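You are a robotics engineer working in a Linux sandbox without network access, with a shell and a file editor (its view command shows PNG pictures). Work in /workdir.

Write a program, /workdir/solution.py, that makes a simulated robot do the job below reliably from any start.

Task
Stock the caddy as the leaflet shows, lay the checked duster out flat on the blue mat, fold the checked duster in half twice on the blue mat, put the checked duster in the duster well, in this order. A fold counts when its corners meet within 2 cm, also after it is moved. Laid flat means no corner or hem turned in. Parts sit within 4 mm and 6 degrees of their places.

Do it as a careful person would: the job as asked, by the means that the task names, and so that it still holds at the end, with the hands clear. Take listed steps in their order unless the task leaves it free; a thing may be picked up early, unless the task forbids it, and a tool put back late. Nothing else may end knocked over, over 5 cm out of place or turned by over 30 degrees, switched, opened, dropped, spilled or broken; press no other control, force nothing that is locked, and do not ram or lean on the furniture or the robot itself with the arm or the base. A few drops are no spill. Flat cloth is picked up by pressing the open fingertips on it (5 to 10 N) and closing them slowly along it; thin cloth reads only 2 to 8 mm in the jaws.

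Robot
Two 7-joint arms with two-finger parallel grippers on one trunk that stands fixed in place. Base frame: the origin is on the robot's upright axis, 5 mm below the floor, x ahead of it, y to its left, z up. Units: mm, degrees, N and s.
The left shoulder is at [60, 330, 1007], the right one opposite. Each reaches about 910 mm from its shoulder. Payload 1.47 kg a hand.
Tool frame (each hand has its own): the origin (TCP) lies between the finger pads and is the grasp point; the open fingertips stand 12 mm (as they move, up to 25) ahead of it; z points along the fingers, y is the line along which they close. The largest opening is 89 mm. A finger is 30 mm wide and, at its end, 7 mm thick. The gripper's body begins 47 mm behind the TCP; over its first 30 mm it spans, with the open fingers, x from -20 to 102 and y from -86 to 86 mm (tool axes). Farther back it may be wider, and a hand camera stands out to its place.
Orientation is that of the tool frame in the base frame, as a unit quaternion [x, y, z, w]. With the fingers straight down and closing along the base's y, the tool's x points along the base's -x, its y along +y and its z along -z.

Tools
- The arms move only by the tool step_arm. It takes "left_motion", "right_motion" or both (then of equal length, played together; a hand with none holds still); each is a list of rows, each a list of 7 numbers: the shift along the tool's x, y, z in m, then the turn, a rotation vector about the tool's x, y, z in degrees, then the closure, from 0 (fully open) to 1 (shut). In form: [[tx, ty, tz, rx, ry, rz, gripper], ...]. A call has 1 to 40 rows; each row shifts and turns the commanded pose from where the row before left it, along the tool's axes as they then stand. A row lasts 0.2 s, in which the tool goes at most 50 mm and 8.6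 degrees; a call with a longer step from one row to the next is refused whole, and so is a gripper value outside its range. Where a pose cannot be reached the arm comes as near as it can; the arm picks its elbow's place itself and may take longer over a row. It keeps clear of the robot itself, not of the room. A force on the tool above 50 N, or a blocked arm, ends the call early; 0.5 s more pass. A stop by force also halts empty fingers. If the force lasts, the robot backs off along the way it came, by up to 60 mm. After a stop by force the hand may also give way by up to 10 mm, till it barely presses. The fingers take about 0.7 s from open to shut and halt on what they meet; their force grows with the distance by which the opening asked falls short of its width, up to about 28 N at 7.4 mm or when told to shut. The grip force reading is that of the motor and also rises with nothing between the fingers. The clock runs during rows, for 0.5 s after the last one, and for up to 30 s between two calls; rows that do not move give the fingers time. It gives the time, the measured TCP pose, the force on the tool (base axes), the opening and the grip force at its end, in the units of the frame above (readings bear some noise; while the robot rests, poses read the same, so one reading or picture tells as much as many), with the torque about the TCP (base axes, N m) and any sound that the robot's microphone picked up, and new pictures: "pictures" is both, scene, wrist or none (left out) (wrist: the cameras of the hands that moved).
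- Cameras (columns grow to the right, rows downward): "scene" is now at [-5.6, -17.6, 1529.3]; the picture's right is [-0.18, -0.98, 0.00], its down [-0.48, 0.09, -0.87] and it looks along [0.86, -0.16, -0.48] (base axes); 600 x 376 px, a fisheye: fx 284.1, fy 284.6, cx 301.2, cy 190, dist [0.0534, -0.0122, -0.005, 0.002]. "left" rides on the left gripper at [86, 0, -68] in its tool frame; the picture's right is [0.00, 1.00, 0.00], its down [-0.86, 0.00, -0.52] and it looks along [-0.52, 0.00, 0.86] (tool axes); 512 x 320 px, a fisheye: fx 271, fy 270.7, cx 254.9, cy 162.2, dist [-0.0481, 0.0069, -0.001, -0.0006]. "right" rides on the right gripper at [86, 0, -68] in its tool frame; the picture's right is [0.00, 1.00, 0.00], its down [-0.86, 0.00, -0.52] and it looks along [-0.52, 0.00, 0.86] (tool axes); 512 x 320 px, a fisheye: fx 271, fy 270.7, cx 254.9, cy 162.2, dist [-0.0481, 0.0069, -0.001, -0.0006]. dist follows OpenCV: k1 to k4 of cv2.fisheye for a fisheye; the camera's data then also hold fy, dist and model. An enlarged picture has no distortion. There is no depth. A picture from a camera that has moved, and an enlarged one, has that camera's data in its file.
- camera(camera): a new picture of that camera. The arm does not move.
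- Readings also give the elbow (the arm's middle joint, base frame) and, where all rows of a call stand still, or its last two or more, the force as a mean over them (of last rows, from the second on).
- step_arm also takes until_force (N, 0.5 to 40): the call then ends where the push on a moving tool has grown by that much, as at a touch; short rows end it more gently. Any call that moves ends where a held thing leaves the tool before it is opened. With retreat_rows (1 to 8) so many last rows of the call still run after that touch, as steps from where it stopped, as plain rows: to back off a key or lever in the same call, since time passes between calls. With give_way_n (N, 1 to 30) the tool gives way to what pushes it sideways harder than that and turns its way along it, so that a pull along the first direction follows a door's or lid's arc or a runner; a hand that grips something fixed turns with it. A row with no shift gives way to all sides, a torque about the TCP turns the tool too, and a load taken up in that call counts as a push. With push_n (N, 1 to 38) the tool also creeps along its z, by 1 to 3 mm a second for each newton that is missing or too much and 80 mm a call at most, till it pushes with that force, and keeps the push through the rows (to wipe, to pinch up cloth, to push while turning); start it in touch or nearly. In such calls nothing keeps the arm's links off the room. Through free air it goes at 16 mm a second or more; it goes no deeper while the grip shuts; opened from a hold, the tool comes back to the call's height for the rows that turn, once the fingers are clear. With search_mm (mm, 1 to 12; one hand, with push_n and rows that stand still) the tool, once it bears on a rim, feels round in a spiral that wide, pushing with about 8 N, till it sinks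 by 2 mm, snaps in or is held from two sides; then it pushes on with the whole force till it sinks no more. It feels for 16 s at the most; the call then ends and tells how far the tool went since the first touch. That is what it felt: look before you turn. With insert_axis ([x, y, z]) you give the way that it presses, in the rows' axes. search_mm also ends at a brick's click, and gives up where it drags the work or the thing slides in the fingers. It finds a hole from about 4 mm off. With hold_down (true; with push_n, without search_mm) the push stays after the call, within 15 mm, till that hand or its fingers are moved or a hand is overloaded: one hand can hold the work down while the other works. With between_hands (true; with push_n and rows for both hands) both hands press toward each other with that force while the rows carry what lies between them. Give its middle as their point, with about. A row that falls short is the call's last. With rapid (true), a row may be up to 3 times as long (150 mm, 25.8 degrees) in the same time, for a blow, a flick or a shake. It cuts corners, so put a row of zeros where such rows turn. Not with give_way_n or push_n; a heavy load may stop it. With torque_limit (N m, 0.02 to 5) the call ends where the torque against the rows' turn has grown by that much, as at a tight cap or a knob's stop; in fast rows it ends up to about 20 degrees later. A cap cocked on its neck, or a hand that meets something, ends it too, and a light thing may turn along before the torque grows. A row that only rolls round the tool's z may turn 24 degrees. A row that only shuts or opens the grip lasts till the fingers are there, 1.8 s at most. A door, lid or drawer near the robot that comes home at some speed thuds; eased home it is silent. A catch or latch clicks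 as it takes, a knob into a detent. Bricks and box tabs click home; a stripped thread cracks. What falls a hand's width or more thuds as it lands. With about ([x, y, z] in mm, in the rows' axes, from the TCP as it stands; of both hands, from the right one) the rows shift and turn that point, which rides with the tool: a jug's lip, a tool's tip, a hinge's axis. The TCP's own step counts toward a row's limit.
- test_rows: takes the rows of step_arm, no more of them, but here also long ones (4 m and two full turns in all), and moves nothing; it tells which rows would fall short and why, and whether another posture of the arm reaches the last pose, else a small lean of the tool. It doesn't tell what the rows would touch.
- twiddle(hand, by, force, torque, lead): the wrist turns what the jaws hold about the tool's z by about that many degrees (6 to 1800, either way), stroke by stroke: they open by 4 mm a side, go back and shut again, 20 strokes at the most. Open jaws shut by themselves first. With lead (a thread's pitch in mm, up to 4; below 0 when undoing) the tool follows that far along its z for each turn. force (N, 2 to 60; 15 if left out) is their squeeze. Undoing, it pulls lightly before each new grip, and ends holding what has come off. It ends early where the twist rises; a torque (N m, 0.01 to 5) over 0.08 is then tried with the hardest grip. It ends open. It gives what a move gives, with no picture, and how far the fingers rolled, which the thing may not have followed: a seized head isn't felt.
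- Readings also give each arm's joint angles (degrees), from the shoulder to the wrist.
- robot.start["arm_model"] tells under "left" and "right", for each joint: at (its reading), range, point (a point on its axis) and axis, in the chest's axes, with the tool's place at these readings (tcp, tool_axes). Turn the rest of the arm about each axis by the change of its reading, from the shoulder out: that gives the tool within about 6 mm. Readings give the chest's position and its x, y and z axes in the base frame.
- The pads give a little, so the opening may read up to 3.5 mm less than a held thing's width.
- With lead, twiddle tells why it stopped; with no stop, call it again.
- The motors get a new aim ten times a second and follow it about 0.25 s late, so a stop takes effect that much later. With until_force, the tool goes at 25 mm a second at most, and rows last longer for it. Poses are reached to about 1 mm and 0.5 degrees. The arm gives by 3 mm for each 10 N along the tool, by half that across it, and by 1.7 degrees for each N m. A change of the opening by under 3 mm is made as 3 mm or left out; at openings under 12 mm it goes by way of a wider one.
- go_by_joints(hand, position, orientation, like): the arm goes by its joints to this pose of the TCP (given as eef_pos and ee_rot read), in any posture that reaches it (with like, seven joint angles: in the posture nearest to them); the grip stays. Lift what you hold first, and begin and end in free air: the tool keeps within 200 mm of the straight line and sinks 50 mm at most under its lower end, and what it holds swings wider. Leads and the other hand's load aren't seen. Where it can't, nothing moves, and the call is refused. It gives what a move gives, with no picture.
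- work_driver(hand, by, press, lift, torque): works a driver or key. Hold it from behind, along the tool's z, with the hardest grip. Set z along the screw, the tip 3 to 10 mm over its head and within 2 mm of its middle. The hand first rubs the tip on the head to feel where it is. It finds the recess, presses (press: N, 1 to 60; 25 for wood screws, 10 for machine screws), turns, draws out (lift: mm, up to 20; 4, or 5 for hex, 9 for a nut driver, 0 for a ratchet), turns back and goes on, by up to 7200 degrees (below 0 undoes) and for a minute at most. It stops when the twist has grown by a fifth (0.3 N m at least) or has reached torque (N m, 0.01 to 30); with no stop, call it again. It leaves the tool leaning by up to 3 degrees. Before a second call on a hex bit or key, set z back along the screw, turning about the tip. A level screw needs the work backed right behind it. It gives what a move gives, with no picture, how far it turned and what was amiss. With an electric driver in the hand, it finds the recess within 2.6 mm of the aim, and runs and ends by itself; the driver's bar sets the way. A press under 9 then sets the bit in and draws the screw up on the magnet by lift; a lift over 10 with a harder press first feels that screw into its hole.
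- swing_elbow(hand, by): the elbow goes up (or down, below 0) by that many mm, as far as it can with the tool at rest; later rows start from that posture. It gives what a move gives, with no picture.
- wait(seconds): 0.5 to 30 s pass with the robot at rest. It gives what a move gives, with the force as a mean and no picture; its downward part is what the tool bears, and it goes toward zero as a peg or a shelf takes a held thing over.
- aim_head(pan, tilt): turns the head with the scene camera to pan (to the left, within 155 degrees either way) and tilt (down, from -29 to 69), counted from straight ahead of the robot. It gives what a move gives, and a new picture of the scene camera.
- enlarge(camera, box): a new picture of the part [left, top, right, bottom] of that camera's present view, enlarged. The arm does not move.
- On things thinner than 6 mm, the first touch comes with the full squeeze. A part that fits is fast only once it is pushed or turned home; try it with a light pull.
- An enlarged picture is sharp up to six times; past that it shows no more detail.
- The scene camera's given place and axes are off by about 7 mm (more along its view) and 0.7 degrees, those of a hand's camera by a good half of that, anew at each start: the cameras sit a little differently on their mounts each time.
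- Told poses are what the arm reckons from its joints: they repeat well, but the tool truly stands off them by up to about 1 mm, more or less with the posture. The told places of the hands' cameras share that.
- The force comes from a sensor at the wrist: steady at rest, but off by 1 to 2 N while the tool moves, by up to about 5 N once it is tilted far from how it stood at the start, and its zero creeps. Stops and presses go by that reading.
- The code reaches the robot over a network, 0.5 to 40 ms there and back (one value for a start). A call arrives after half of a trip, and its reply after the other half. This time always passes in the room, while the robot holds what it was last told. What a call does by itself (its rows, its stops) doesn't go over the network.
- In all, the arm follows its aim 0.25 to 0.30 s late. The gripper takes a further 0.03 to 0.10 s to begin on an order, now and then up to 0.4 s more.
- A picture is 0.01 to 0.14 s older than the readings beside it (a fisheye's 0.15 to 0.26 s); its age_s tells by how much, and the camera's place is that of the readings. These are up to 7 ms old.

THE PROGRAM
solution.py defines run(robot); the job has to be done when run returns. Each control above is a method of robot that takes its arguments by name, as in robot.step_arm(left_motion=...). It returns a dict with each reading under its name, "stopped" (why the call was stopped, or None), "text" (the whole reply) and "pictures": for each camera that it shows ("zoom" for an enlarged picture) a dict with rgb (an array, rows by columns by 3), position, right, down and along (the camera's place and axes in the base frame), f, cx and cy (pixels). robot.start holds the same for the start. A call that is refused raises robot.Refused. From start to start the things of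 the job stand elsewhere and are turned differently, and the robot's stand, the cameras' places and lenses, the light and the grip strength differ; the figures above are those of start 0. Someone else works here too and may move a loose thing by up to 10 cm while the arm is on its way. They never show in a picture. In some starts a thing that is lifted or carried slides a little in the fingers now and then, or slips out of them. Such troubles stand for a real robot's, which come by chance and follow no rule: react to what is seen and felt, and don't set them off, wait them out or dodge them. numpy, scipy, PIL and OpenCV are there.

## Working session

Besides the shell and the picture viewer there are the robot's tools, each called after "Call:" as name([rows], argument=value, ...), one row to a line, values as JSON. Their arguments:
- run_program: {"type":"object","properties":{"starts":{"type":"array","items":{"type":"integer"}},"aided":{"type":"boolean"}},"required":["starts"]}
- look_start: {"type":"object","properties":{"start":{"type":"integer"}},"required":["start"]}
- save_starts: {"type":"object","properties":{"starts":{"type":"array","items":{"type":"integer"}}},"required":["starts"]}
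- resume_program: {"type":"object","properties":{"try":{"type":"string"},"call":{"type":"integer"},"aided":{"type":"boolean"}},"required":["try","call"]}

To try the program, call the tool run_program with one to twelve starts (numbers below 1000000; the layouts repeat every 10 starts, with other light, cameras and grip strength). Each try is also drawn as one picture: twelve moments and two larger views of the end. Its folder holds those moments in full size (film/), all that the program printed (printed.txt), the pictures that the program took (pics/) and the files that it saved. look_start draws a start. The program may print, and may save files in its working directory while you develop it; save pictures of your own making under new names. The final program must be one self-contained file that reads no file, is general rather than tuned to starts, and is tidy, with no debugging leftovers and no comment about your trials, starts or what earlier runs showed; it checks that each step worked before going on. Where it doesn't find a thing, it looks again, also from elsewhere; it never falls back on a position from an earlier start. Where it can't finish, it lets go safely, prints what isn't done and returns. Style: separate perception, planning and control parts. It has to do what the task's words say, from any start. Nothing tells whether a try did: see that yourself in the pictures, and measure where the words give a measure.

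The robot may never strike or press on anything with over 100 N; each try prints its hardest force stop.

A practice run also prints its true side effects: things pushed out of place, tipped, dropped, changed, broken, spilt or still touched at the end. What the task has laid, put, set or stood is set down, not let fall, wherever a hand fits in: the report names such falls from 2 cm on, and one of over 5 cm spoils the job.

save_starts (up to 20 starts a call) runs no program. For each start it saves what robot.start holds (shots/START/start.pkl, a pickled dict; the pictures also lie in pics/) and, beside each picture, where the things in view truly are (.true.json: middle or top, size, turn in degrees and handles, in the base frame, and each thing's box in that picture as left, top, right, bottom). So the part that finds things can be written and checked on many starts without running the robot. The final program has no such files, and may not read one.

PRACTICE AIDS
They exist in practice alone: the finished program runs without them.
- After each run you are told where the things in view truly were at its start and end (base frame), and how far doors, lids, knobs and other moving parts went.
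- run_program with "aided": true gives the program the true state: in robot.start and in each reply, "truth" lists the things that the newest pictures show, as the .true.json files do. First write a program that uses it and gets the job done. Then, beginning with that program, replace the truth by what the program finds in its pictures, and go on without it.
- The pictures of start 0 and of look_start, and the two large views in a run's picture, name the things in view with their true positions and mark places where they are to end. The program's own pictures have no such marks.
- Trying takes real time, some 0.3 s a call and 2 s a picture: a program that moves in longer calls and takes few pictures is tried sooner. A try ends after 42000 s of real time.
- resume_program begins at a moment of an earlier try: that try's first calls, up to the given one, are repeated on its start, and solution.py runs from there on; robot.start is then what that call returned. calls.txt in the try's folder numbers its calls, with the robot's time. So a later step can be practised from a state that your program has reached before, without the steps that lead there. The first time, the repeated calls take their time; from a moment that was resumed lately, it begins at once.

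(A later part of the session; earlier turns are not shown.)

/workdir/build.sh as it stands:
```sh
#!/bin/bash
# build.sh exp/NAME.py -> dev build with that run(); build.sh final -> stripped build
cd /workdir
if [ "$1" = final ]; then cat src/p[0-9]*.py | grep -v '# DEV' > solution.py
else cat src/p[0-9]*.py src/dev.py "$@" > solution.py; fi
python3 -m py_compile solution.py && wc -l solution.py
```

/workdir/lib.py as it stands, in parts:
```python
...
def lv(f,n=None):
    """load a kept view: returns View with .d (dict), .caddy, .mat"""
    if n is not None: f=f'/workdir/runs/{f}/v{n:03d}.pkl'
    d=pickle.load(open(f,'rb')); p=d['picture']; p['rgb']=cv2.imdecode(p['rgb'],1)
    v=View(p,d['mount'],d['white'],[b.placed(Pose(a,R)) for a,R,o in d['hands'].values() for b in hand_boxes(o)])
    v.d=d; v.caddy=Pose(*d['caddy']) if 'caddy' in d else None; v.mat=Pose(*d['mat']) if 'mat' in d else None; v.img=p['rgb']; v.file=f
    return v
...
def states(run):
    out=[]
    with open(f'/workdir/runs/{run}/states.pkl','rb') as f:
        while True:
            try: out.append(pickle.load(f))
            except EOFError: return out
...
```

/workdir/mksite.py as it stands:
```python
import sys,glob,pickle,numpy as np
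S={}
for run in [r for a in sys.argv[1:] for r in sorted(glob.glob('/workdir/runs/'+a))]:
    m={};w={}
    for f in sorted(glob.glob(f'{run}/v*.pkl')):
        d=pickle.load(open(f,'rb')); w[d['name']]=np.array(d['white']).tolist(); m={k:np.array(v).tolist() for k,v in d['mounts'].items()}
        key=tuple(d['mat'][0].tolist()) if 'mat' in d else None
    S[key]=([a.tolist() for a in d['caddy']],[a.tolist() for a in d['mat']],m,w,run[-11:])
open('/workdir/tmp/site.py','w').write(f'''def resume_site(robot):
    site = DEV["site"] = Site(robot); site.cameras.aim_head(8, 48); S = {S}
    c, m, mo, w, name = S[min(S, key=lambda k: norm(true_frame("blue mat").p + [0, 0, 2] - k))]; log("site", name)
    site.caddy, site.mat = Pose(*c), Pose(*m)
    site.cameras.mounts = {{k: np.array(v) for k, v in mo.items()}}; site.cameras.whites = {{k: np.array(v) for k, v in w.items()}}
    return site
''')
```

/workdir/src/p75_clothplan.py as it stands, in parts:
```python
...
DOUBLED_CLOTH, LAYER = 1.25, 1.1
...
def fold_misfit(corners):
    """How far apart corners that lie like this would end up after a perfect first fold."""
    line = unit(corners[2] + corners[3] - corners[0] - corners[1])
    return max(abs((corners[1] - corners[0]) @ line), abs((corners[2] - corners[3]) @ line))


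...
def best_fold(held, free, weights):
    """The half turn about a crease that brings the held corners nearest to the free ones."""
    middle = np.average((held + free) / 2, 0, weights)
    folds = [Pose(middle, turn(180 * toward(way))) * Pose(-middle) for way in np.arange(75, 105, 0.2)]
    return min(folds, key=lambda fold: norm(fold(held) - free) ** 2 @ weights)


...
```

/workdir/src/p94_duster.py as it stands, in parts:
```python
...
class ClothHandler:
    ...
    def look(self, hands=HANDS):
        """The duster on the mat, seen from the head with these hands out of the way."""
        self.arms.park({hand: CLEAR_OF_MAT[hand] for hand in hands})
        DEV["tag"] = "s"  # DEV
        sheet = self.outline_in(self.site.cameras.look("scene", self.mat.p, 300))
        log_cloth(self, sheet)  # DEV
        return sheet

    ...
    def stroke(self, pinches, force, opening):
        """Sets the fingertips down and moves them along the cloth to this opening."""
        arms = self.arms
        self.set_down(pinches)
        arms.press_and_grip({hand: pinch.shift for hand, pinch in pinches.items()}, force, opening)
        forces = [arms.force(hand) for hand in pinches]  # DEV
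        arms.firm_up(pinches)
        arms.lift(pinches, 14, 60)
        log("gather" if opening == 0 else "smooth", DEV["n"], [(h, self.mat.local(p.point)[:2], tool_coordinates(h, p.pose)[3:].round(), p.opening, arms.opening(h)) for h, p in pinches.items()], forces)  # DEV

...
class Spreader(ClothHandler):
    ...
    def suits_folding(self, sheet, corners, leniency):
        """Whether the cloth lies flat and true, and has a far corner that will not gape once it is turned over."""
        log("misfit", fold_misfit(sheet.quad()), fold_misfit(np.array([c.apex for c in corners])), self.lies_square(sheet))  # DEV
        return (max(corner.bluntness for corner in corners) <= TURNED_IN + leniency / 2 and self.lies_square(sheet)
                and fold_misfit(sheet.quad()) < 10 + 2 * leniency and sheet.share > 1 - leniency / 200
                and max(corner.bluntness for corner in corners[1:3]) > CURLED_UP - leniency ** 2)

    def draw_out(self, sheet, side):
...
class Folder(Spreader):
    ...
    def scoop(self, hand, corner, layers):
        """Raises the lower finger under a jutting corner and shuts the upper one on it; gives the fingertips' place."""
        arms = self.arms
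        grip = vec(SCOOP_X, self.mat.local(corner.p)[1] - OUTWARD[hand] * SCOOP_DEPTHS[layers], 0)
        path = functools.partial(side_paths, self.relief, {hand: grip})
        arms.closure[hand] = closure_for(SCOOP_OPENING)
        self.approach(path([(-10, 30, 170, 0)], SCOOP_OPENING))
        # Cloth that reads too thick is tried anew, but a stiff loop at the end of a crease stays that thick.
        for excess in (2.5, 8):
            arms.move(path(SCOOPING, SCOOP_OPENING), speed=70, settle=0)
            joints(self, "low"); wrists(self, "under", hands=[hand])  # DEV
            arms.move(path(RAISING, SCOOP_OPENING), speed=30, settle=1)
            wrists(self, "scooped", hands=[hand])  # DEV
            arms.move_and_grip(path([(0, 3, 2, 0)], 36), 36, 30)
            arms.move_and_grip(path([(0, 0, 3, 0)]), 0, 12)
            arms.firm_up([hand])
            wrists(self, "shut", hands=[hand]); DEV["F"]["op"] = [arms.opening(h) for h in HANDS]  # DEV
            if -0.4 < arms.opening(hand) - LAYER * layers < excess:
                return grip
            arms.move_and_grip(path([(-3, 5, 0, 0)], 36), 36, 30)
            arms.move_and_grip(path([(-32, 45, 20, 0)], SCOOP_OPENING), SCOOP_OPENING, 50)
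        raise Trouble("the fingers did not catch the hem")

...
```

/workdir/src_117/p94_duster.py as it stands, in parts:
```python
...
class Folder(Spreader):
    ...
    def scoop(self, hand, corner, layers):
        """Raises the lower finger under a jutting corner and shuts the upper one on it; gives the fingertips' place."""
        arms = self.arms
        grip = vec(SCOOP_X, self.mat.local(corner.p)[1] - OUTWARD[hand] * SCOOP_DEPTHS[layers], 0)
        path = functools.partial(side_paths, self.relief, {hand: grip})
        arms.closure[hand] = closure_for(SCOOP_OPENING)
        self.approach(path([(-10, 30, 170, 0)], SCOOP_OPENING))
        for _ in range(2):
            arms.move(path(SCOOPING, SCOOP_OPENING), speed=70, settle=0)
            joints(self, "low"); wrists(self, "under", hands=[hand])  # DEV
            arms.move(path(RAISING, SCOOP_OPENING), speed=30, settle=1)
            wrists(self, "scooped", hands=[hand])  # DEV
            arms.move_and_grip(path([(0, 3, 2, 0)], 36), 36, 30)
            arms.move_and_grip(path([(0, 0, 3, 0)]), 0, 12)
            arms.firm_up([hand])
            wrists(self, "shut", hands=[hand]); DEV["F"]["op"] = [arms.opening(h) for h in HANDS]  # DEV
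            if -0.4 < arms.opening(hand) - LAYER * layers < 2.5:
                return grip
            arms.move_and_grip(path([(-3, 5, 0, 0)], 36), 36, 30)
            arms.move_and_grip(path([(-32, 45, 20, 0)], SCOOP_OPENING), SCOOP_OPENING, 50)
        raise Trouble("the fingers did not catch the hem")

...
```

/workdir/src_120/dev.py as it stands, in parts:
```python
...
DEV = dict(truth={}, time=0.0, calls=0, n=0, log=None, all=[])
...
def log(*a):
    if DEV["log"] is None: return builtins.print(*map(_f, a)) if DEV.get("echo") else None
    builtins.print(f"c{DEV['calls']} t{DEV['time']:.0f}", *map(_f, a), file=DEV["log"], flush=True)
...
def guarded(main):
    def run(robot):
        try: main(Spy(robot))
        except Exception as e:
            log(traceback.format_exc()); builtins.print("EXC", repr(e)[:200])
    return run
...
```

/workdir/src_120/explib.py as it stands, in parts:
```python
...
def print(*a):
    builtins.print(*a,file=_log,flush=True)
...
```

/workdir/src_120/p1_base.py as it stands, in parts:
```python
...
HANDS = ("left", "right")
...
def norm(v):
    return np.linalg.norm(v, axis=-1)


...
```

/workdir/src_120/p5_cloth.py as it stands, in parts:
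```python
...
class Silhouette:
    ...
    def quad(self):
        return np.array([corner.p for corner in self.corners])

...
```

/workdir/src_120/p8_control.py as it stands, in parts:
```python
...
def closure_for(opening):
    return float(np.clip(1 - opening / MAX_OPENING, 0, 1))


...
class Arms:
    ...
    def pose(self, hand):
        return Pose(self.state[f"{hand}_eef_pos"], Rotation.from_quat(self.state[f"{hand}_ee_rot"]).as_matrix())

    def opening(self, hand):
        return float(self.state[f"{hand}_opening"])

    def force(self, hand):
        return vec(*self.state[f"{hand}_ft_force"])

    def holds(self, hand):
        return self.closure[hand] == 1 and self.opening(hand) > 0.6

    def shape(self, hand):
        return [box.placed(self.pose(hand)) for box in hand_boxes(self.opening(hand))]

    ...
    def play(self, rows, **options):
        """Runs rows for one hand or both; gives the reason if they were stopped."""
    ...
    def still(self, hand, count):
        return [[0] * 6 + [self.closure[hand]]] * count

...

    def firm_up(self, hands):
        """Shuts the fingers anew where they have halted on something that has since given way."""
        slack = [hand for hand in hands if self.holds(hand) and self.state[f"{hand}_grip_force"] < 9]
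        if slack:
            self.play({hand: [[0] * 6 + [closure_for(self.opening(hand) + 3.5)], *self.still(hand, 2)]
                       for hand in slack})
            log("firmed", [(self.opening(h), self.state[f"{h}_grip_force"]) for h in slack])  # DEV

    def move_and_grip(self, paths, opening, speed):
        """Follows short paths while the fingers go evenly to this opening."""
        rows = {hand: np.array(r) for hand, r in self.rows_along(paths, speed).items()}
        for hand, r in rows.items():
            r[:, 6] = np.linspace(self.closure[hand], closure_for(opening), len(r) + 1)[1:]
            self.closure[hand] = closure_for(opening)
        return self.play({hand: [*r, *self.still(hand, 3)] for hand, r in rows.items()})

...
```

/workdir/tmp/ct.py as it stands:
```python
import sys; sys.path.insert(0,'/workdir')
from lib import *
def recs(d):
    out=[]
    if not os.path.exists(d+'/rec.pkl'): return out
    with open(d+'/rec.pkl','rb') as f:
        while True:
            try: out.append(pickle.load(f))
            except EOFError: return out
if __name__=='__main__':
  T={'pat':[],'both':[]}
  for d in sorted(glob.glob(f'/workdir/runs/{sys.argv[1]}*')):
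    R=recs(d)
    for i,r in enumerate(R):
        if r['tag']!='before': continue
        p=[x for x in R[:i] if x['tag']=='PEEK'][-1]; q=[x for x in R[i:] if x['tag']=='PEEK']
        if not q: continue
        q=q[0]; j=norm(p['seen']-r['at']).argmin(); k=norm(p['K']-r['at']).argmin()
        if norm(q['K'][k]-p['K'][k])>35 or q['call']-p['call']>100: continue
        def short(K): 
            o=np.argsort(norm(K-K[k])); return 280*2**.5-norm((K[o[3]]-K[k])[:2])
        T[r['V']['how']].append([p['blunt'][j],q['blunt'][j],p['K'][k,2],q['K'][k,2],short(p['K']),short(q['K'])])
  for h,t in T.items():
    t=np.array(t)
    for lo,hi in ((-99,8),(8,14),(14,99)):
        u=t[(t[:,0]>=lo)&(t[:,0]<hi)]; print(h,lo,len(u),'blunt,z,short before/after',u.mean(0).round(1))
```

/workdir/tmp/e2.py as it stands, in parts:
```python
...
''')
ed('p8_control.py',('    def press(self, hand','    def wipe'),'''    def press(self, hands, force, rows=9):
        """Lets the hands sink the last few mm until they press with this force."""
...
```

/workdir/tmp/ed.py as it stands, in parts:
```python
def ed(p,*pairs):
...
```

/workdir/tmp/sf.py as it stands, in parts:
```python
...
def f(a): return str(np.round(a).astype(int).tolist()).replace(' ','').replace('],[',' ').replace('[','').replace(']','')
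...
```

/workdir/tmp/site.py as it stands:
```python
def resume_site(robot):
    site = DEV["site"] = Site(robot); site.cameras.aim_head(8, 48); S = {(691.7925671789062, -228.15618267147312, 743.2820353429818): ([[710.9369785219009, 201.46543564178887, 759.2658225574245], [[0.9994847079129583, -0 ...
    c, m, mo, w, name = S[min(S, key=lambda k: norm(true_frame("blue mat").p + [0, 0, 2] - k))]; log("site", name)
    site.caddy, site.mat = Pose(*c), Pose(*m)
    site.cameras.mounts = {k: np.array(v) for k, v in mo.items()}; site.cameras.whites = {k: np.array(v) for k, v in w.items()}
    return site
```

```bash
cd /workdir && cat > tmp/rg.py <<'E'
import sys; sys.path.insert(0,'/workdir/tmp')
from sf import *
rows=[]
for b in ('104','109','120'):
  for d in sorted(glob.glob(f'/workdir/runs/{b}*')):
    if not os.path.exists(d+'/rec.pkl'): continue
    fl=None
    for r in recs(d):
        if r['tag']=='FLAT': fl=r
        if r['tag']=='F1':
            F=r['F']; o=[norm(fl['K'][:,:2]-fl['seen'][k][:2]).argmin() for k in range(4)]
            for s,(h,fr,out) in enumerate(((3,2,1),(0,1,-1))):
                S=np.array([1,out,1]); H,Fr=o[h],o[fr]
                rows.append(dict(run=d[-3:],side=s,err=(r['K'][H]-r['K'][Fr])*S,bh=fl['blunt'][h],bf=fl['blunt'][fr],zh=fl['K'][H,2],zf=fl['K'][Fr,2],
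                   top=(r['K'][H]-F['aimed'][s])*S,bot=(r['K'][Fr]-F['pulled'][s])*S,aim=(F['aimed']-F['pulled'])[s]*S,z0=F['K0'][H,2],pk=(F['K0'][H]-F['held'][s])*S*[-1,1,1],over=F['held'][s][0]+205,rig=(F['held'][s]-F['rigid'][s])*S*[-1,1,1]))
pickle.dump(rows,open('/workdir/tmp/rg.pkl','wb'))
A=lambda k:np.array([r[k] for r in rows],float)
for k in ('err','top','bot','aim','pk','rig'): print(k,A(k).mean(0).round(1),A(k).std(0).round(1))
P=dict(bh=A('bh'),bf=A('bf'),zh=A('zh'),zf=A('zf'),z0=A('z0'),over=A('over'),rigx=A('rig')[:,0],rigy=A('rig')[:,1],aimx=A('aim')[:,0],aimy=A('aim')[:,1],side=A('side'))
print(' '*6,*[k.rjust(6) for k in P])
for k in ('err','top','bot'):
    for a in range(3): print((k+'xyz'[a]).ljust(6),*[f"{np.corrcoef(A(k)[:,a],p)[0,1]:6.2f}" for p in P.values()])
for r in rows:
    if norm(r['err'])>16.5: print(r['run'],'LR'[r['side']],'err',f(r['err']),'top',f(r['top']),'bot',f(r['bot']),'aim',f(r['aim'][:2]),'pk',f(r['pk']),'b',f([r['bh'],r['bf']]),'z',f([r['zh'],r['zf']]))
E
python3 tmp/rg.py
```

```text
err [-0.3 -0.6  4.1] [6.1 6.5 5.1]
top [ 2.5 -1.8 11.5] [4.2 4.7 5.6]
bot [5.7 1.9 7.4] [4.4 3.4 4.9]
aim [2.9 3.1 0. ] [2.5 4.6 0. ]
pk [-2.1 -1.6 -4.4] [4.3 3.1 4.5]
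rig [ 0.8 -0.1  0. ] [2.3 1.9 0. ]
           bh     bf     zh     zf     z0   over   rigx   rigy   aimx   aimy   side
errx     0.11   0.15  -0.01  -0.01  -0.03   0.06  -0.06   0.18   0.37   0.18   0.06
erry    -0.17   0.25   0.02   0.09   0.11  -0.00   0.00   0.16   0.27   0.56  -0.14
errz    -0.35  -0.26  -0.40  -0.45  -0.16   0.20  -0.20  -0.15   0.04  -0.01  -0.08
topx     0.35  -0.01   0.43   0.05   0.16  -0.24   0.24   0.11  -0.11  -0.10   0.25
topy    -0.03  -0.18   0.31  -0.01   0.30  -0.21   0.21  -0.04  -0.22  -0.12  -0.22
topz    -0.40   0.35  -0.50   0.41  -0.08   0.47  -0.47  -0.09   0.37   0.25  -0.10
botx     0.06   0.11   0.24   0.30   0.14  -0.11   0.11  -0.05  -0.05  -0.02   0.12
boty    -0.03   0.11   0.03   0.29   0.11   0.05  -0.05  -0.05  -0.06   0.11  -0.01
botz    -0.10   0.67  -0.15   0.94   0.07   0.33  -0.33   0.06   0.39   0.29  -0.03
113 L err 11,1,15 top 6,-8,16 bot 1,-1,1 aim 6,7 pk -2,-2,-4 b 8,4 z 1,1
113 R err 5,-6,15 top 4,-4,17 bot -2,3,2 aim -1,2 pk -4,-4,-8 b 2,0 z 1,4
115 R err -16,3,8 top -7,-2,10 bot 11,-1,2 aim 2,3 pk -11,-7,-8 b 6,5 z 2,2
116 L err -1,-12,12 top 3,-7,22 bot 4,0,10 aim 0,-5 pk -6,-3,-7 b 5,11 z 1,10
130 L err 12,-16,5 top 6,-13,7 bot 0,0,2 aim 5,-3 pk -2,-8,-9 b 5,4 z 1,2
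133 L err -6,-4,15 top -6,-1,17 bot 2,-1,2 aim 1,-4 pk -13,-2,-11 b 4,-1 z 2,2
133 R err 10,-13,-7 top 13,-6,3 bot 7,5,10 aim 4,-2 pk 4,-2,-7 b 12,11 z 8,15
137 L err -13,-8,7 top -2,1,14 bot 8,2,7 aim -3,-8 pk -11,-7,-9 b 3,-5 z 2,7
137 R err 8,-3,15 top 6,-9,24 bot 6,-1,9 aim 8,5 pk 4,-4,1 b 3,14 z 2,9
191 L err 10,16,17 top -6,0,27 bot -7,-2,10 aim 9,13 pk 0,-2,-8 b 6,16 z 1,13
193 L err -14,-6,10 top -4,-3,14 bot 10,3,4 aim 0,1 pk -10,-5,1 b 2,6 z 1,7
194 R err 17,-12,2 top 14,-9,13 bot 3,3,11 aim 6,0 pk 0,-4,-9 b 4,7 z 1,11
197 R err 1,-18,7 top 2,-11,13 bot 4,7,6 aim 3,0 pk -3,-6,-9 b 4,7 z 2,6
```

```bash
cd /workdir && cat > tmp/rg2.py <<'E'
import sys; sys.path.insert(0,'/workdir/tmp')
from sf import *
out=[]
for b in ('104','109','120'):
  for d in sorted(glob.glob(f'/workdir/runs/{b}*')):
    if not os.path.exists(d+'/rec.pkl'): continue
    for r in recs(d):
        if r['tag']=='FLAT': fl=r
        if r['tag']=='F1':
            F=r['F']; a=(F['aimed']-F['pulled'])[:,:2]*[[1,1],[1,-1]]-[2.9,3.1]; K=r['K']; D=np.sort(norm(K[:,None]-K),1)[:,1].max()
            S=fl['seen']; m=best_fold(S[[3,0]],S[[2,1]],(1,1)); a2=(m(S[[3,0]])-S[[2,1]])[:,:2]*[[1,1],[1,-1]]-[0,2]
            out.append([d[-3:],round(norm(a).max()),round(norm(a2).max()),round(min((F['held']-F['rigid'])[:,0]*-1)),round(D)])
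        if r['tag'] in('F2','WELL'): out[-1].append(round(norm(r['K'][:,None]-r['K']).max()))
for o in sorted(out,key=lambda o:-o[1]): print(*o,end=' | ')
E
python3 tmp/rg2.py
```

```text
137 12 14 -2 17 23 20 | 191 12 10 -4 25 22 24 | 116 9 3 -5 17 7 11 | 118 9 11 0 13 18 17 | 130 9 7 1 21 26 17 | 135 9 9 0 13 12 16 | 132 8 11 0 11 8 11 | 141 8 14 -1 10 14 19 | 194 8 10 -2 21 24 | 198 8 10 -5 13 14 13 | 112 7 14 1 7 13 13 | 117 7 7 0 14 11 10 | 133 7 4 0 18 27 26 | 136 7 6 -1 7 11 15 | 139 7 6 0 12 15 15 | 193 7 9 -5 18 16 17 | 110 5 7 -1 12 20 16 | 113 5 3 0 19 28 30 | 134 5 5 3 2 12 11 | 138 5 3 2 13 16 13 | 184 5 10 2 7 7 11 | 186 5 7 0 7 12 9 | 192 5 8 -5 6 10 17 | 199 5 9 1 10 120 121 | 114 4 4 -1 9 10 6 | 119 4 6 -1 11 11 6 | 122 4 4 2 4 12 9 | 190 4 7 0 12 41 | 194 4 10 -2 14 20 22 | 195 4 10 -1 7 12 12 | 197 4 2 0 19 21 18 | 124 3 6 1 13 11 9 | 190 3 7 -3 14 13 13 | 196 3 3 -3 13 16 14 | 111 1 4 0 10 10 19 | 115 1 4 0 18 16 19 | 143 1 3 -1 7 13 12 | 
```

```bash
cd /workdir && for d in runs/104* runs/109* runs/110* runs/120*; do grep -E "misfit| FLAT|RESULT (F1|WELL)" $d/log.txt | awk -v d=${d##*start} '/misfit/{m=$4" "$5} /FLAT/{printf "\n%s %s",d,m} /RESULT/{printf " %d",$5}'; done | sort -k3 -n -r | tr '\n' '|'; echo; grep -c misfit runs/120*/log.txt | tr '\n' ' '
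```

```text
191 8.97 17.86 25 24|141 3.63 15.47 10 19|137 8.69 15.20 17 20|195 6.70 14.62 7 12|112 5.06 13.63 7 13|132 7.89 13.58 11 11|158 6.93 13.27|194 9.82 13.14 14 22|161 10.61 12.83|155 13.21 12.04|198 10.70 11.41 13 13|118 5.95 11.26 13 17|184 5.07 9.36 7 11|159 8.72 9.26|192 7.52 9.11 6 17|130 8.50 8.97 21 17|194 8.30 8.70 21|193 7.24 8.69 18 17|186 4.62 8.60 7 9|151 5.76 8.58|163 3.31 8.36|152 3.47 8.09|199 4.54 8.02 10 121|135 5.53 7.77 13 16|150 8.85 7.72|190 7.18 7.62 14 13|117 4.76 7.51 14 10|113 10.89 7.20 19 30|139 5.22 6.64 12 15|119 3.84 6.51 11 6|153 8.55 6.45|190 8.26 6.39 12|110 7.18 6.22 12 16|124 8.22 5.89 13 9|143 7.41 5.88 7 12|156 9.37 5.85|116 11.09 5.51 17 11|136 8.26 5.49 7 15|154 3.62 5.37|134 5.59 5.19 2 11|196 6.09 5.16 13 14|114 7.99 5.08 9 6|133 4.83 4.73 18 26|111 3.55 4.42 10 19|115 5.17 4.02 18 19|138 7.40 3.38 13 13|197 6.79 3.00 19 18|163 3.46 2.88|122 6.29 2.02 4 9|157 6.99 1.79||
runs/120_start184/log.txt:1 runs/120_start186/log.txt:1 runs/120_start190/log.txt:4 runs/120_start191/log.txt:1 runs/120_start192/log.txt:1 runs/120_start193/log.txt:2 runs/120_start194/log.txt:4 runs/120_start195/log.txt:2 runs/120_start196/log.txt:1 runs/120_start197/log.txt:1 runs/120_start198/log.txt:3 runs/120_start199/log.txt:4 
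```

```bash
cd /workdir && grep -h -E "shut \[|did not catch" runs/120_start186/log.txt runs/120_start190/log.txt | sed -E 's/open.*top [0-9]+//' | cut -c1-170; echo; grep -c "did not catch the hem" runs/1{04,09,10,20}*/log.txt | grep -v ':0' | tr '\n' ' '
```

```text
c453 t914    shut [103] [[-217,167,19],[69,173,8],[69,-107,14],[-220,-111,-4]]  [[-223.6  143.7    3.8] [-180.9 -280.4  342.9]] [2.10 88.80] [[-0.2  0.   1. ] [-0.2 -0.8 
c459 t928    shut [104] [[-217,167,19],[69,173,8],[69,-107,14],[-220,-109,17]]  [[-223.6  143.7    3.8] [-223.3  -88.9    3.1]] [2.10 1.50] [[-0.9 -0.2  1. ] [-0.2 -0.1 -
c512 t1037    shut [117] [[54,7,11],[57,4,5],[-230,24,-4],[-231,28,1]]  [[-224.4  129.8    2.9] [-183.1 -278.6  344.6]] [2.70 88.80] [[-2.2 -0.2  2.8] [-0.2 -0.4 -0.1]]
c518 t1051    shut [118] [[54,7,11],[57,4,5],[-233,30,19],[-225,31,19]]  [[-224.1  129.9    2.9] [-223.6   53.     3.3]] [2.70 2.70] [[-2.2 -0.3  2.8] [-0.5 -0.1 -0.8]]
c586 t1183    shut [134] [[-213,158,25],[-215,160,26],[-224,159,29],[-222,156,25]]  [[-224.1  124.7    4.6] [-182.8 -279.3  344.7]] [3.90 88.80] [[-0.7 -0.2  2.7] [-0.1 -
c594 t1199    shut [135] [[-216,155,24],[-218,157,23],[-227,158,27],[-226,154,24]]  [[-223.9  124.2    4. ] [-182.9 -279.4  344.7]] [3.90 88.80] [[-0.7 -0.5  3.2] [-0.3 -
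c596 t1203 TROUBLE <run_path>.Trouble: the fingers did not catch the hem
c637 t1279    shut [145] [[-217,155,24],[-219,156,24],[-227,158,28],[-227,154,25]]  [[-223.8  125.9    5.9] [-182.5 -280.2  342.4]] [3.90 88.80] [[-0.8 -0.6  3.6] [-0.3 -
c644 t1293    shut [146] [[-218,154,23],[-220,155,23],[-228,159,29],[-227,154,24]]  [[-223.8  125.5    5.9] [-182.5 -280.2  342.4]] [3.90 88.80] [[-0.6 -1.   4. ] [ 0.  -
c646 t1297 TROUBLE <run_path>.Trouble: the fingers did not catch the hem
c688 t1375    shut [156] [[-215,155,24],[-215,155,24],[-224,159,30],[-224,155,25]]  [[-223.8  126.     6.2] [-182.8 -279.9  342.1]] [3.90 88.80] [[-1.1  0.   3.6] [-0.1 -
c696 t1390    shut [157] [[-217,154,23],[-217,153,22],[-225,159,29],[-226,154,24]]  [[-223.6  125.2    5.5] [-182.8 -279.9  342.1]] [4.50 88.80] [[-0.7  0.4  3.1] [-0.2 -
c283 t583    shut [76] [[56,-117,14],[-212,-103,-14],[-215,164,17],[63,162,10]]  [[-223.6  141.9    2.8] [-188.8 -329.   330.4]] [2.00 88.80] [[-0.8 -0.4  0.6] [0.5 0.  0
c290 t598    shut [77] [[56,-118,14],[-218,-99,12],[-215,164,17],[63,162,10]]  [[-223.7  141.9    2.8] [-224.3  -85.2    3.4]] [2.00 2.00] [[-0.5  0.   0.6] [ 0.5 -0.1  0
c343 t711    shut [90] [[58,174,9],[46,168,9],[-217,159,26],[-225,152,21]]  [[-223.8  130.6    3. ] [-187.9 -329.6  328.9]] [7.90 88.80] [[-0.5  0.1  0.3] [0.9 0.  0.3]]
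c350 t725    shut [91] [[58,174,9],[46,168,9],[-216,158,26],[-224,153,21]]  [[-224.1  129.7    2.3] [-187.9 -329.6  328.9]] [7.90 88.80] [[-0.6 -0.5  0.4] [1.  0.  0.4]]
c356 t739    shut [92] [[55,174,9],[44,168,9],[-216,158,26],[-224,152,20]]  [[-224.1  129.7    2.3] [-223.9   57.7    3.4]] [7.90 2.60] [[-0.6 -0.3  0.2] [0.3 0.2 2.1]]
c787 t1596    shut [184] [[67,-106,11],[-208,-108,-7],[-218,164,19],[66,168,6]]  [[-224.4  140.3    2.8] [-190.6 -328.8  329.2]] [1.70 88.80] [[-0.4  0.1  0.9] [ 0.3 -0.3
c793 t1610    shut [185] [[66,-106,11],[-208,-101,10],[-218,164,19],[65,168,6]]  [[-224.3  140.3    2.9] [-223.4  -88.9    2.4]] [1.70 1.70] [[0.  0.3 0.1] [ 0.7 -0.4  0.
c847 t1724    shut [198] [[-224,16,5],[-222,30,5],[56,-3,10],[59,1,7]]  [[-224.1  123.     3. ] [-189.  -327.9  331.1]] [2.30 88.80] [[-0.3  0.2  1.2] [ 0.6 -0.4 -0.3]]
c854 t1740    shut [199] [[-223,23,22],[-216,33,16],[56,-3,10],[59,1,7]]  [[-224.1  122.9    2.9] [-223.8   51.4    3.4]] [2.30 2.60] [[-0.2 -0.3  0.8] [0.5 0.  2. ]]
c923 t1875    shut [215] [[-221,158,28],[-211,149,20],[-213,158,25],[-216,153,21]]  [[-224.   125.6    4.8] [-188.9 -329.4  328.1]] [4.00 88.40] [[-0.6 -0.7  3.9] [ 0.3 -
c931 t1890    shut [216] [[-220,160,29],[-212,150,21],[-214,159,26],[-217,153,21]]  [[-224.1  126.2    5.2] [-188.8 -329.4  328.1]] [4.00 88.40] [[-0.6  0.   3.2] [ 0.1  
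c933 t1894 TROUBLE <run_path>.Trouble: the fingers did not catch the hem
c974 t1973    shut [226] [[-222,163,28],[-215,152,19],[-218,162,24],[-221,154,19]]  [[-224.3  131.5    5.9] [-187.4 -328.6  329.3]] [4.30 88.80] [[-0.7 -0.6  4.7] [ 0.4 -

runs/109_start138/log.txt:1 runs/120_start186/log.txt:2 runs/120_start190/log.txt:1 
```

```bash
cd /workdir && python3 - <<'E'
from lib import *
ims=[]
for r,n in (('120_start190',90),('120_start199',302),('120_start192',95)):
    for k in range(n,n+3):
        v=lv(r,k)
        if v.d['tag']=='shut': break
    im=v.img; h,w=im.shape[:2]; c=im[int(h*.15):int(h*.8),int(w*.3):int(w*.95)]
    c=(255*(c/255.)**0.6).astype(np.uint8); ims.append(cv2.resize(c,(500,500),interpolation=cv2.INTER_CUBIC))
cv2.imwrite('tmp/a.png',np.hstack(ims)[...,::-1])
E
grep -h " shut \[" runs/1{04,09,10,18,19,20}*/log.txt | sed -E 's/.*\]\] \[([0-9.]+) ([0-9.]+)\] \[\[.*/\1 \2/' | awk '{v=($2>80)?$1:$2; h=($2>80)?"L":"R"; if (v>6) printf "%s%s ",h,v; n++} END{print n}'; grep -l -E " shut \[.*\]\] \[(([6-9]|1[0-9])\.[0-9]+ 8|[0-9.]+ ([6-9]|1[0-9])\.)" runs/1{04,09,10,20}*/log.txt
```

```text
L7.90 L7.90 R8.40 L8.40 L8.00 260
runs/120_start190/log.txt
runs/120_start197/log.txt
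runs/120_start199/log.txt
```

View /workdir/tmp/a.png

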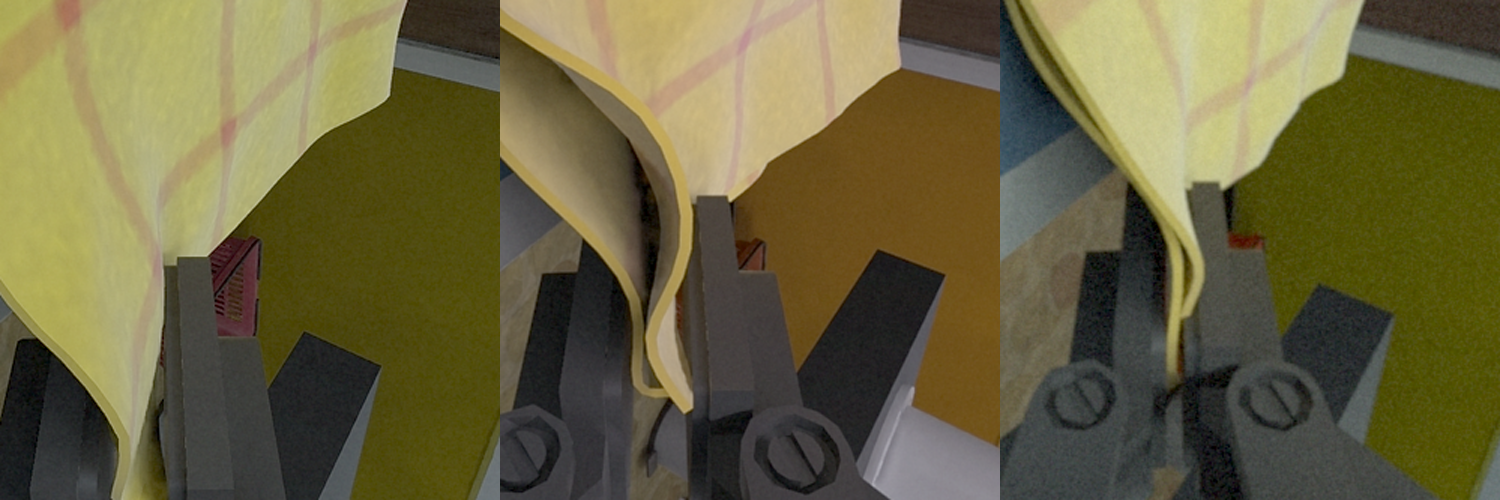

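```bash
cd /workdir; diff src_110/p94_duster.py src/p94_duster.py | grep -n -i -E "scoop|excess|firm" | head; python3 - <<'E'
from lib import *
for r,a,b,h in (('120_start190',340,351,'left'),('120_start199',1496,1507,'left'),('120_start192',0,0,'left')):
    print(r,[(s['call'],s[h+'_opening'],s[h+'_grip_force']) for s in states(r) if a<=s['call']<=b])
E
grep -E " shut" runs/120_start197/log.txt runs/118*/log.txt runs/119*/log.txt | sed -E 's/open.*top [0-9]+//' | cut -c1-200
```

```text
88:>         for excess in (2.5, 8):
92:>             if -0.4 < arms.opening(hand) - LAYER * layers < excess:
120_start190 [(340, 84.8, 0.1), (341, 36.3, 0.1), (342, 7.9, 9.2), (344, 36.3, 0.1), (345, 84.8, 0.1), (346, 84.8, 0.2), (347, 84.8, 0.1), (348, 36.3, 0.1), (349, 7.9, 10.6), (351, 7.9, 10.9)]
120_start199 [(1496, 84.8, 0.0), (1497, 35.6, 0.2), (1498, 8.4, 14.3), (1500, 36.4, 0.1), (1501, 84.8, 0.1), (1502, 84.8, 0.0), (1503, 84.8, 0.1), (1504, 36.0, 0.1), (1505, 8.0, 15.9), (1507, 8.0, 16.2)]
120_start192 [(0, 88.7, 0.1)]
runs/120_start197/log.txt:c285 t570    shut [78] [[59,-116,6],[-213,-102,-17],[-213,169,22],[63,171,12]]  [[-224.4  141.5    3.3] [-211.5 -474.   343.7]] [1.70 88.80] [[-0.9  0.4  0.7] [0.3 0.6 0.6]]
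runs/120_start197/log.txt:c291 t584    shut [79] [[59,-116,6],[-218,-94,8],[-213,169,22],[63,171,12]]  [[-224.3  141.4    3.3] [-223.9  -80.2    3.3]] [1.70 8.40] [[-0.8  0.3  0.6] [-0.2  1.9  2.2]]
runs/120_start197/log.txt:c298 t599    shut [80] [[58,-116,6],[-215,-92,10],[-213,169,22],[63,171,12]]  [[-224.3  141.4    3.3] [-224.   -80.7    2.8]] [1.70 2.10] [[-0.9  0.   0.8] [-0.3  1.6  2.1]]
runs/120_start197/log.txt:c351 t716    shut [93] [[69,171,6],[51,171,13],[-224,166,21],[-218,172,24]]  [[-223.4  141.5    3.5] [-212.1 -473.8  343. ]] [2.70 88.80] [[-0.2  0.2  1.1] [0.5 0.3 0.9]]
runs/120_start197/log.txt:c357 t731    shut [94] [[69,170,6],[51,171,13],[-224,166,21],[-218,172,24]]  [[-223.5  141.4    3.5] [-224.1   65.3    5. ]] [2.70 2.70] [[-0.2  0.1  0.8] [-0.4  2.4  6.7]]
runs/120_start197/log.txt:c416 t852    shut [109] [[-218,146,22],[-218,135,16],[-218,155,29],[-221,154,30]]  [[-223.4  119.7    6. ] [-212.3 -474.7  342.7]] [4.40 88.80] [[-1.4 -0.6  7.2] [0.2 0.3 0.4
runs/118_start133/log.txt:c42 t699    shut None  [[-223.6  139.4    3.2] [-164.2 -357.   331.5]] [2.00 88.80] [[-0.3 -0.1  0.5] [ 0.2 -0.2  0.3]]
runs/118_start133/log.txt:c47 t713    shut None  [[-223.6  139.3    3.2] [-223.5  -77.4    3.4]] [2.00 2.00] [[-0.2  0.2  0.4] [0.1 0.  3.7]]
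runs/118_start133/log.txt:c100 t825    shut None  [[-223.3  132.6    3.6] [-164.1 -356.6  332.2]] [7.60 88.80] [[ 0.2 -0.2 -0.3] [ 0.3 -0.3  0.3]]
runs/118_start133/log.txt:c106 t840    shut None  [[-223.6  132.     2.9] [-164.1 -356.6  332.2]] [8.00 88.80] [[ 0.1  0.  -0.3] [ 0.3 -0.3  0.2]]
runs/118_start133/log.txt:c148 t922    shut None  [[-224.4  130.9    2.3] [-161.4 -357.2  332.7]] [8.00 88.80] [[ 0.   0.  -0.3] [0.3 0.  0.5]]
runs/118_start133/log.txt:c154 t937    shut None  [[-223.8  131.4    2.8] [-161.4 -357.2  332.7]] [8.00 88.80] [[ 0.1 -0.1  0. ] [ 0.2 -0.3  0.5]]
runs/118_start133/log.txt:c196 t1020    shut None  [[-223.5  128.5    3. ] [-161.6 -357.9  331.5]] [8.00 88.80] [[ 0.2  0.2 -0.1] [ 0.4 -0.4  0.5]]
runs/118_start133/log.txt:c202 t1035    shut None  [[-223.9  128.6    3.3] [-161.6 -357.9  331.5]] [7.60 88.80] [[ 0.1  0.2 -0.1] [ 0.3 -0.3  0.6]]
runs/119_start133/log.txt:c42 t698    shut None  [[-223.9  140.1    3.2] [-160.5 -358.8  331.2]] [2.00 88.80] [[-0.1  0.2  0.2] [ 0.2 -0.3  0.4]]
runs/119_start133/log.txt:c47 t712    shut None  [[-223.9  140.1    3.2] [-224.3  -77.4    3.6]] [2.00 2.00] [[-0.2  0.1  0. ] [0.3 0.1 1.4]]
runs/119_start133/log.txt:c100 t826    shut None  [[-224.2  131.8    2.7] [-162.9 -357.5  330.4]] [8.40 88.80] [[ 0.1 -0.2 -0.2] [ 0.2 -0.5  0.1]]
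runs/119_start133/log.txt:c106 t840    shut None  [[-224.   130.8    4.6] [-162.9 -357.4  330.4]] [2.80 88.80] [[-0.5 -0.5  2.6] [ 0.3 -0.3  0.2]]
runs/119_start133/log.txt:c111 t855    shut None  [[-224.2  130.3    4.8] [-224.7   68.7    5.6]] [2.80 2.80] [[-0.3 -1.   2.6] [-0.2  2.7  6.2]]
runs/119_start133/log.txt:c179 t992    shut None  [[-224.4  122.7    6.6] [-161.3 -356.4  333.8]] [4.30 88.80] [[-0.5 -0.8  5.8] [ 0.3 -0.5  0.5]]
```

```bash
cd /workdir && python3 mksite.py '120_start190' >/dev/null; cat tmp/site.py | cut -c1-200 | head -20; cat > exp/g5.py <<'E'
def main(robot):
    site = resume_site(robot); A = site.arms; A.closure['left'] = 1.0
    def rep(t): log(t, A.opening('left'), A.state['left_grip_force'], A.force('left'))
    def shot(): DEV["tag"] = "shut"; site.cameras.look('left', A.pose('left')([0, 0, 25]), 45)
    rep('start'); shot()
    for k in range(3):
        A.play({'left': [[0] * 6 + [closure_for(A.opening('left') + 3.5)], *A.still('left', 2)]}); rep('firm')
    shot()
run = guarded(main)
E
./build.sh tmp/site.py exp/g5.py
```

```text
def resume_site(robot):
    site = DEV["site"] = Site(robot); site.cameras.aim_head(8, 48); S = {(723.2854522760226, -257.61469720660983, 745.7938236219594): ([[747.553763039776, 171.99016358302313, 761.7898592121819], [[0.9
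    c, m, mo, w, name = S[min(S, key=lambda k: norm(true_frame("blue mat").p + [0, 0, 2] - k))]; log("site", name)
    site.caddy, site.mat = Pose(*c), Pose(*m)
    site.cameras.mounts = {k: np.array(v) for k, v in mo.items()}; site.cameras.whites = {k: np.array(v) for k, v in w.items()}
    return site
2881 solution.py
```

Call:
resume_program(try="120_start190", call=342, aided=true)

```text
start 190: the program ran to its end; ended at 726 s after 8 calls; force stops 0; side effects: chalk cloth is still touched; picture: runs/121_start190/film.png
truly, at the start (base frame, mm): chalk carton middle [568.0, 447.0, 799.0], turned -89.0 degrees; chalk carton middle [570.0, 359.0, 799.0], turned -89.0 degrees; chalk carton middle [572.0, 271.0, 799.0], turned -89.0 degrees; chalk carton middle [574.0, 183.0, 799.0], turned -89.0 degrees; board rubber middle [586.0, -2.0, 774.0], turned 9.0 degrees; chalk holder middle [730.0, 17.0, 808.0], turned -89.0 degrees; checked duster middle [722.0, -270.0, 763.0], its own corners [[716.0, -217.0, 746.0], [643.0, -245.0, 762.0], [757.0, -409.0, 746.0], [777.0, -230.0, 748.0]], 25% lying open; blue mat top [723.0, -257.0, 745.0], turned -89.0 degrees; duster well top [747.0, 172.0, 761.0], turned -89.0 degrees; caddy kit board middle [697.0, 242.0, 763.0], turned -89.0 degrees; blackboard caddy middle [745.0, 243.0, 774.0], turned -89.0 degrees
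truly, at the end (base frame, mm): chalk carton middle [766.0, 387.0, 804.0], turned -89.0 degrees; chalk carton middle [819.0, 388.0, 804.0], turned -89.0 degrees; board rubber middle [790.0, 311.0, 779.0], turned 91.0 degrees; checked duster middle [639.0, -157.0, 749.0], its own corners [[777.0, -83.0, 755.0], [765.0, -89.0, 755.0], [495.0, -100.0, 771.0], [493.0, -106.0, 765.0]], 49% lying open; blue mat top [723.0, -257.0, 745.0], turned -89.0 degrees; duster well top [747.0, 172.0, 761.0], turned -89.0 degrees; caddy kit board middle [697.0, 242.0, 763.0], turned -89.0 degrees; blackboard caddy middle [746.0, 243.0, 774.0], turned -89.0 degrees
```

```bash
cd /workdir; cat runs/121_start190/log.txt; python3 - <<'E'
from lib import *
import glob
# grip force right after shutting in scoops
out=[]
for d in sorted(glob.glob('runs/120*')+glob.glob('runs/110*')):
    S=states(d.split('/')[1])
    for a,b in zip(S,S[1:]):
        for h in HANDS:
            if 35<a[h+'_opening']<37.5 and b[h+'_opening']<15 and b[h+'_eef_pos'][2]<800 and abs(Rotation.from_quat(b[h+'_ee_rot']).as_matrix()[2,2])<0.72: out.append((b[h+'_opening'],b[h+'_grip_force']))
out=np.array(out); print(len(out)); print(np.histogram(out[:,1],bins=[0,3,6,9,12,15,18,21,24,27,40])[0]); print(out[out[:,0]>5.2].tolist())
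E
```

```text
c3 t712 site 20_start190
c3 t712 start 7.90 8.80 [-0.5  0.1  0.3]
c5 t718 firm 3.30 6.10 [-0.6 -0.2  0.8]
c6 t720 firm 2.60 27.90 [-0.8 -0.4  2. ]
c7 t726 firm 3.30 7.60 [-0.9  0.3  0.9]
145
[ 0 13  8  6  1  1  2  6 26 82]
[[6.0, 3.8], [6.0, 6.1], [5.9, 4.5], [7.9, 9.2], [7.9, 10.6], [5.6, 6.0], [5.6, 5.8], [6.1, 5.8], [8.4, 9.9], [8.4, 14.3], [8.0, 15.9]]
```

```bash
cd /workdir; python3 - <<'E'
from lib import *
import glob
out=[]
for d in sorted(glob.glob('runs/120*')+glob.glob('runs/110*')):
    S=states(d.split('/')[1]); print(d[-3:],max(s[h+'_grip_force'] for s in S for h in HANDS),end='; ')
    for a,b in zip(S,S[1:]):
        for h in HANDS:
            if 26<a[h+'_opening']<50 and .6<b[h+'_opening']<12 and b[h+'_eef_pos'][2]<790 and abs(Rotation.from_quat(b[h+'_ee_rot']).as_matrix()[2,2])>0.72: out.append((b[h+'_opening'],b[h+'_grip_force']))
out=np.array(out); print(len(out)); print(np.histogram(out[:,1],bins=[0,3,6,9,12,15,18,21,24,27,40])[0]); print(out[(out[:,1]>9)&(out[:,1]<18)].tolist())
E
grep -h firmed runs/120*/log.txt runs/110*/log.txt | sed -E 's/.*firmed //' | tr -d '[]' | awk '{printf "%s/%d ",$1,$2}'
```

```text
150 28.7; 151 28.6; 152 25.8; 153 28.7; 154 27.8; 155 26.8; 156 28.6; 157 28.7; 158 26.9; 159 28.8; 161 28.6; 163 28.6; 184 27.4; 186 28.5; 190 28.8; 191 24.7; 192 28.8; 193 28.7; 194 29.0; 195 24.5; 196 25.4; 197 28.4; 198 28.4; 199 28.8; 412
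[ 15  55  35  22  15  21  35  39  58 117]
[[1.9, 10.6], [2.7, 11.2], [1.3, 16.0], [2.1, 10.9], [2.0, 11.7], [6.8, 15.0], [4.0, 17.9], [2.4, 13.5], [2.4, 12.6], [1.6, 14.6], [2.0, 11.7], [1.9, 15.6], [1.9, 13.2], [2.1, 16.7], [2.3, 12.2], [2.3, 11.3], [2.0, 14.7], [6.4, 10.8], [1.5, 16.8], [3.3, 11.0], [3.3, 17.9], [2.0, 17.1], [2.4, 14.6], [6.3, 11.1], [2.9, 11.2], [1.9, 16.7], [2.4, 16.8], [6.7, 13.9], [1.9, 15.2], [2.0, 14.8], [4.0, 10.1], [2.1, 16.4], [2.7, 17.7], [2.1, 9.2], [2.1, 16.8], [2.1, 15.7], [1.6, 16.2], [2.1, 17.1], [8.8, 12.2], [2.4, 15.4], [3.6, 16.7], [2.9, 11.3], [4.0, 16.4], [2.4, 10.7], [2.4, 13.3], [2.3, 14.7], [2.4, 10.4], [2.0, 14.0], [2.0, 15.3], [2.4, 9.9], [3.2, 9.6], [2.8, 10.9], [2.0, 11.4], [2.4, 13.1], [2.0, 14.8], [7.2, 11.0], [2.8, 10.1], [2.4, 10.1]]
3.30/26 2.90/26 2.40/27 1.50/27 0.90/28 2.40/27 2.40/27 3.90/24 4.50/22 2.30/14 0.70/28 2.00/28 1.70/28 2.30/22 2.00/27 2.30/27 2.30/28 2.60/28 4.00/27 4.00/27 1.60/24 2.90/24 1.90/24 2.00/27 1.70/28 4.90/27 2.70/28 0.00/22 2.10/28 2.30/28 1.70/27 2.30/19 0.00/6 2.10/27 1.70/19 2.30/28 2.30/27 2.30/27 2.30/23 2.30/28 3.10/26 2.30/27 1.60/27 2.10/28 1.60/27 2.10/28 2.10/28 2.10/28 2.30/28 2.30/28 1.60/28 2.90/24 1.90/23 2.40/23 2.90/20 4.30/7 1.90/25 0.00/20 1.60/28 2.10/28 2.80/28 2.00/28 2.00/28 2.80/16 2.80/28 2.00/28 2.00/28 2.80/28 2.40/27 2.40/16 2.40/28 2.40/28 2.40/27 3.20/8 2.40/26 1.60/28 1.60/28 2.80/27 2.40/28 3.00/20 0.00/23 0.00/22 2.20/27 3.10/27 2.10/27 1.70/28 2.30/26 0.00/16 2.70/24 2.10/27 2.70/26 2.00/24 4.80/25 2.00/28 1.50/27 4.80/19 2.90/27 1.60/26 2.90/11 3.20/26 2.90/26 3.60/25 2.40/25 1.60/26 2.00/26 2.00/25 2.00/25 2.40/25 0.00/23 1.50/27 1.50/28 1.50/28 2.70/27 3.10/28 2.80/27 2.00/25 2.30/26 2.30/25 2.50/27 2.90/23 2.40/14 2.00/27 4.40/28 3.20/27 2.20/27 2.90/25 3.20/18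 
```

```bash
cd /workdir && python3 - <<'E'
import sys; sys.path.insert(0,'tmp')
from ed import ed
ed('p8_control.py',('    def firm_up','    def move_and_grip'),'''    def firm_up(self, hands, least_force):
        """Shuts the fingers anew where they have halted on something that has since given way."""
        for _ in range(3):
            slack = [hand for hand in hands if self.holds(hand) and self.state[f"{hand}_grip_force"] < least_force]
            if slack:
                self.play({hand: [[0] * 6 + [closure_for(self.opening(hand) + 3.5)], *self.still(hand, 2)]
                           for hand in slack})
                log("firmed", [(self.opening(h), self.state[f"{h}_grip_force"]) for h in slack])  # DEV

''')
ed('p94_duster.py','arms.firm_up(pinches)','arms.firm_up(pinches, 9)','arms.firm_up([hand])','arms.firm_up([hand], 19)',
'''        # Cloth that reads too thick is tried anew, but a stiff loop at the end of a crease stays that thick.
        for excess in (2.5, 8):
''','''        for _ in range(2):
''','if -0.4 < arms.opening(hand) - LAYER * layers < excess:','if 0.8 * LAYER * layers < arms.opening(hand) < LAYER * layers + 2.5:',
'''                and fold_misfit(sheet.quad()) < 10 + 2 * leniency and sheet.share > 1 - leniency / 200
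''','''                and fold_misfit(sheet.quad()) < 10 + 2 * leniency and sheet.share > 1 - leniency / 200
                and fold_misfit([corner.apex for corner in corners]) < 15 + 2 * leniency
''')
E
grep -n "firm_up" src/*.py | grep -v "def "; ./res.sh 120_start199 | cut -c1-1500; grep -E "peek |misfit" runs/120_start199/log.txt | sed -E 's/\[\[?[-0-9. ]+\] //g' | cut -c1-70 | tr '\n' '|'
```

```text
src/p94_duster.py:86:        arms.firm_up(pinches, 9)
src/p94_duster.py:388:            arms.firm_up([hand], 19)
199: STOCKED@143 c316 ! the duster has been moved c431 STOP (left hand): the held thing left the tool; the c431 ! a move was stopped in row 5 (left hand): the held c482 STOP (left hand): the held thing left the tool; the c482 ! a move was stopped in row 17 (left hand): the hel c763 ! the duster has been moved c908 !! the duster does not lie flat c1133 STOP (right hand): the held thing left the tool; t c1133 ! a move was stopped in row 19 (right hand): the h c1141 ! the hands cannot get there FLAT@1412 F1=10 T=10 F2=120 c1541 CHECK 0.50 10 2 P=115 WELL=121 DONE@1584 
c255 t542 peek 73 [8] 0] 28] 5]]|c307 t644 peek 81 [6] -1] 24] 6]]|c337 t701 peek 88 [6] -1] 24] 5]]|c385 t792 peek 96 [5] 1] 50] 5]]|c409 t833 peek 102 [5] 0] 52] 5]]|c409 t833 misfit 64.15 74.53 True|c740 t1498 peek 162 [13] 17] 14] 17]]|c796 t1612 peek 173 [18] 7] 27] 5]]|c857 t1735 peek 182 [18] 0] 8] 6]]|c881 t1780 peek 188 [18] 0] 7] 6]]|c881 t1780 misfit 28.56 23.42 True|c919 t1853 peek 197 [10] 12] -1] 12]]|c985 t1988 peek 206 [7] 9] -2] 10]]|c985 t1988 misfit 11.45 8.22 True|c1346 t2720 peek 271 [16] 24] 12] 18]]|c1412 t2856 peek 280 [12] 11] 11] 6]]|c1412 t2856 misfit 4.54 8.02 True|
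```

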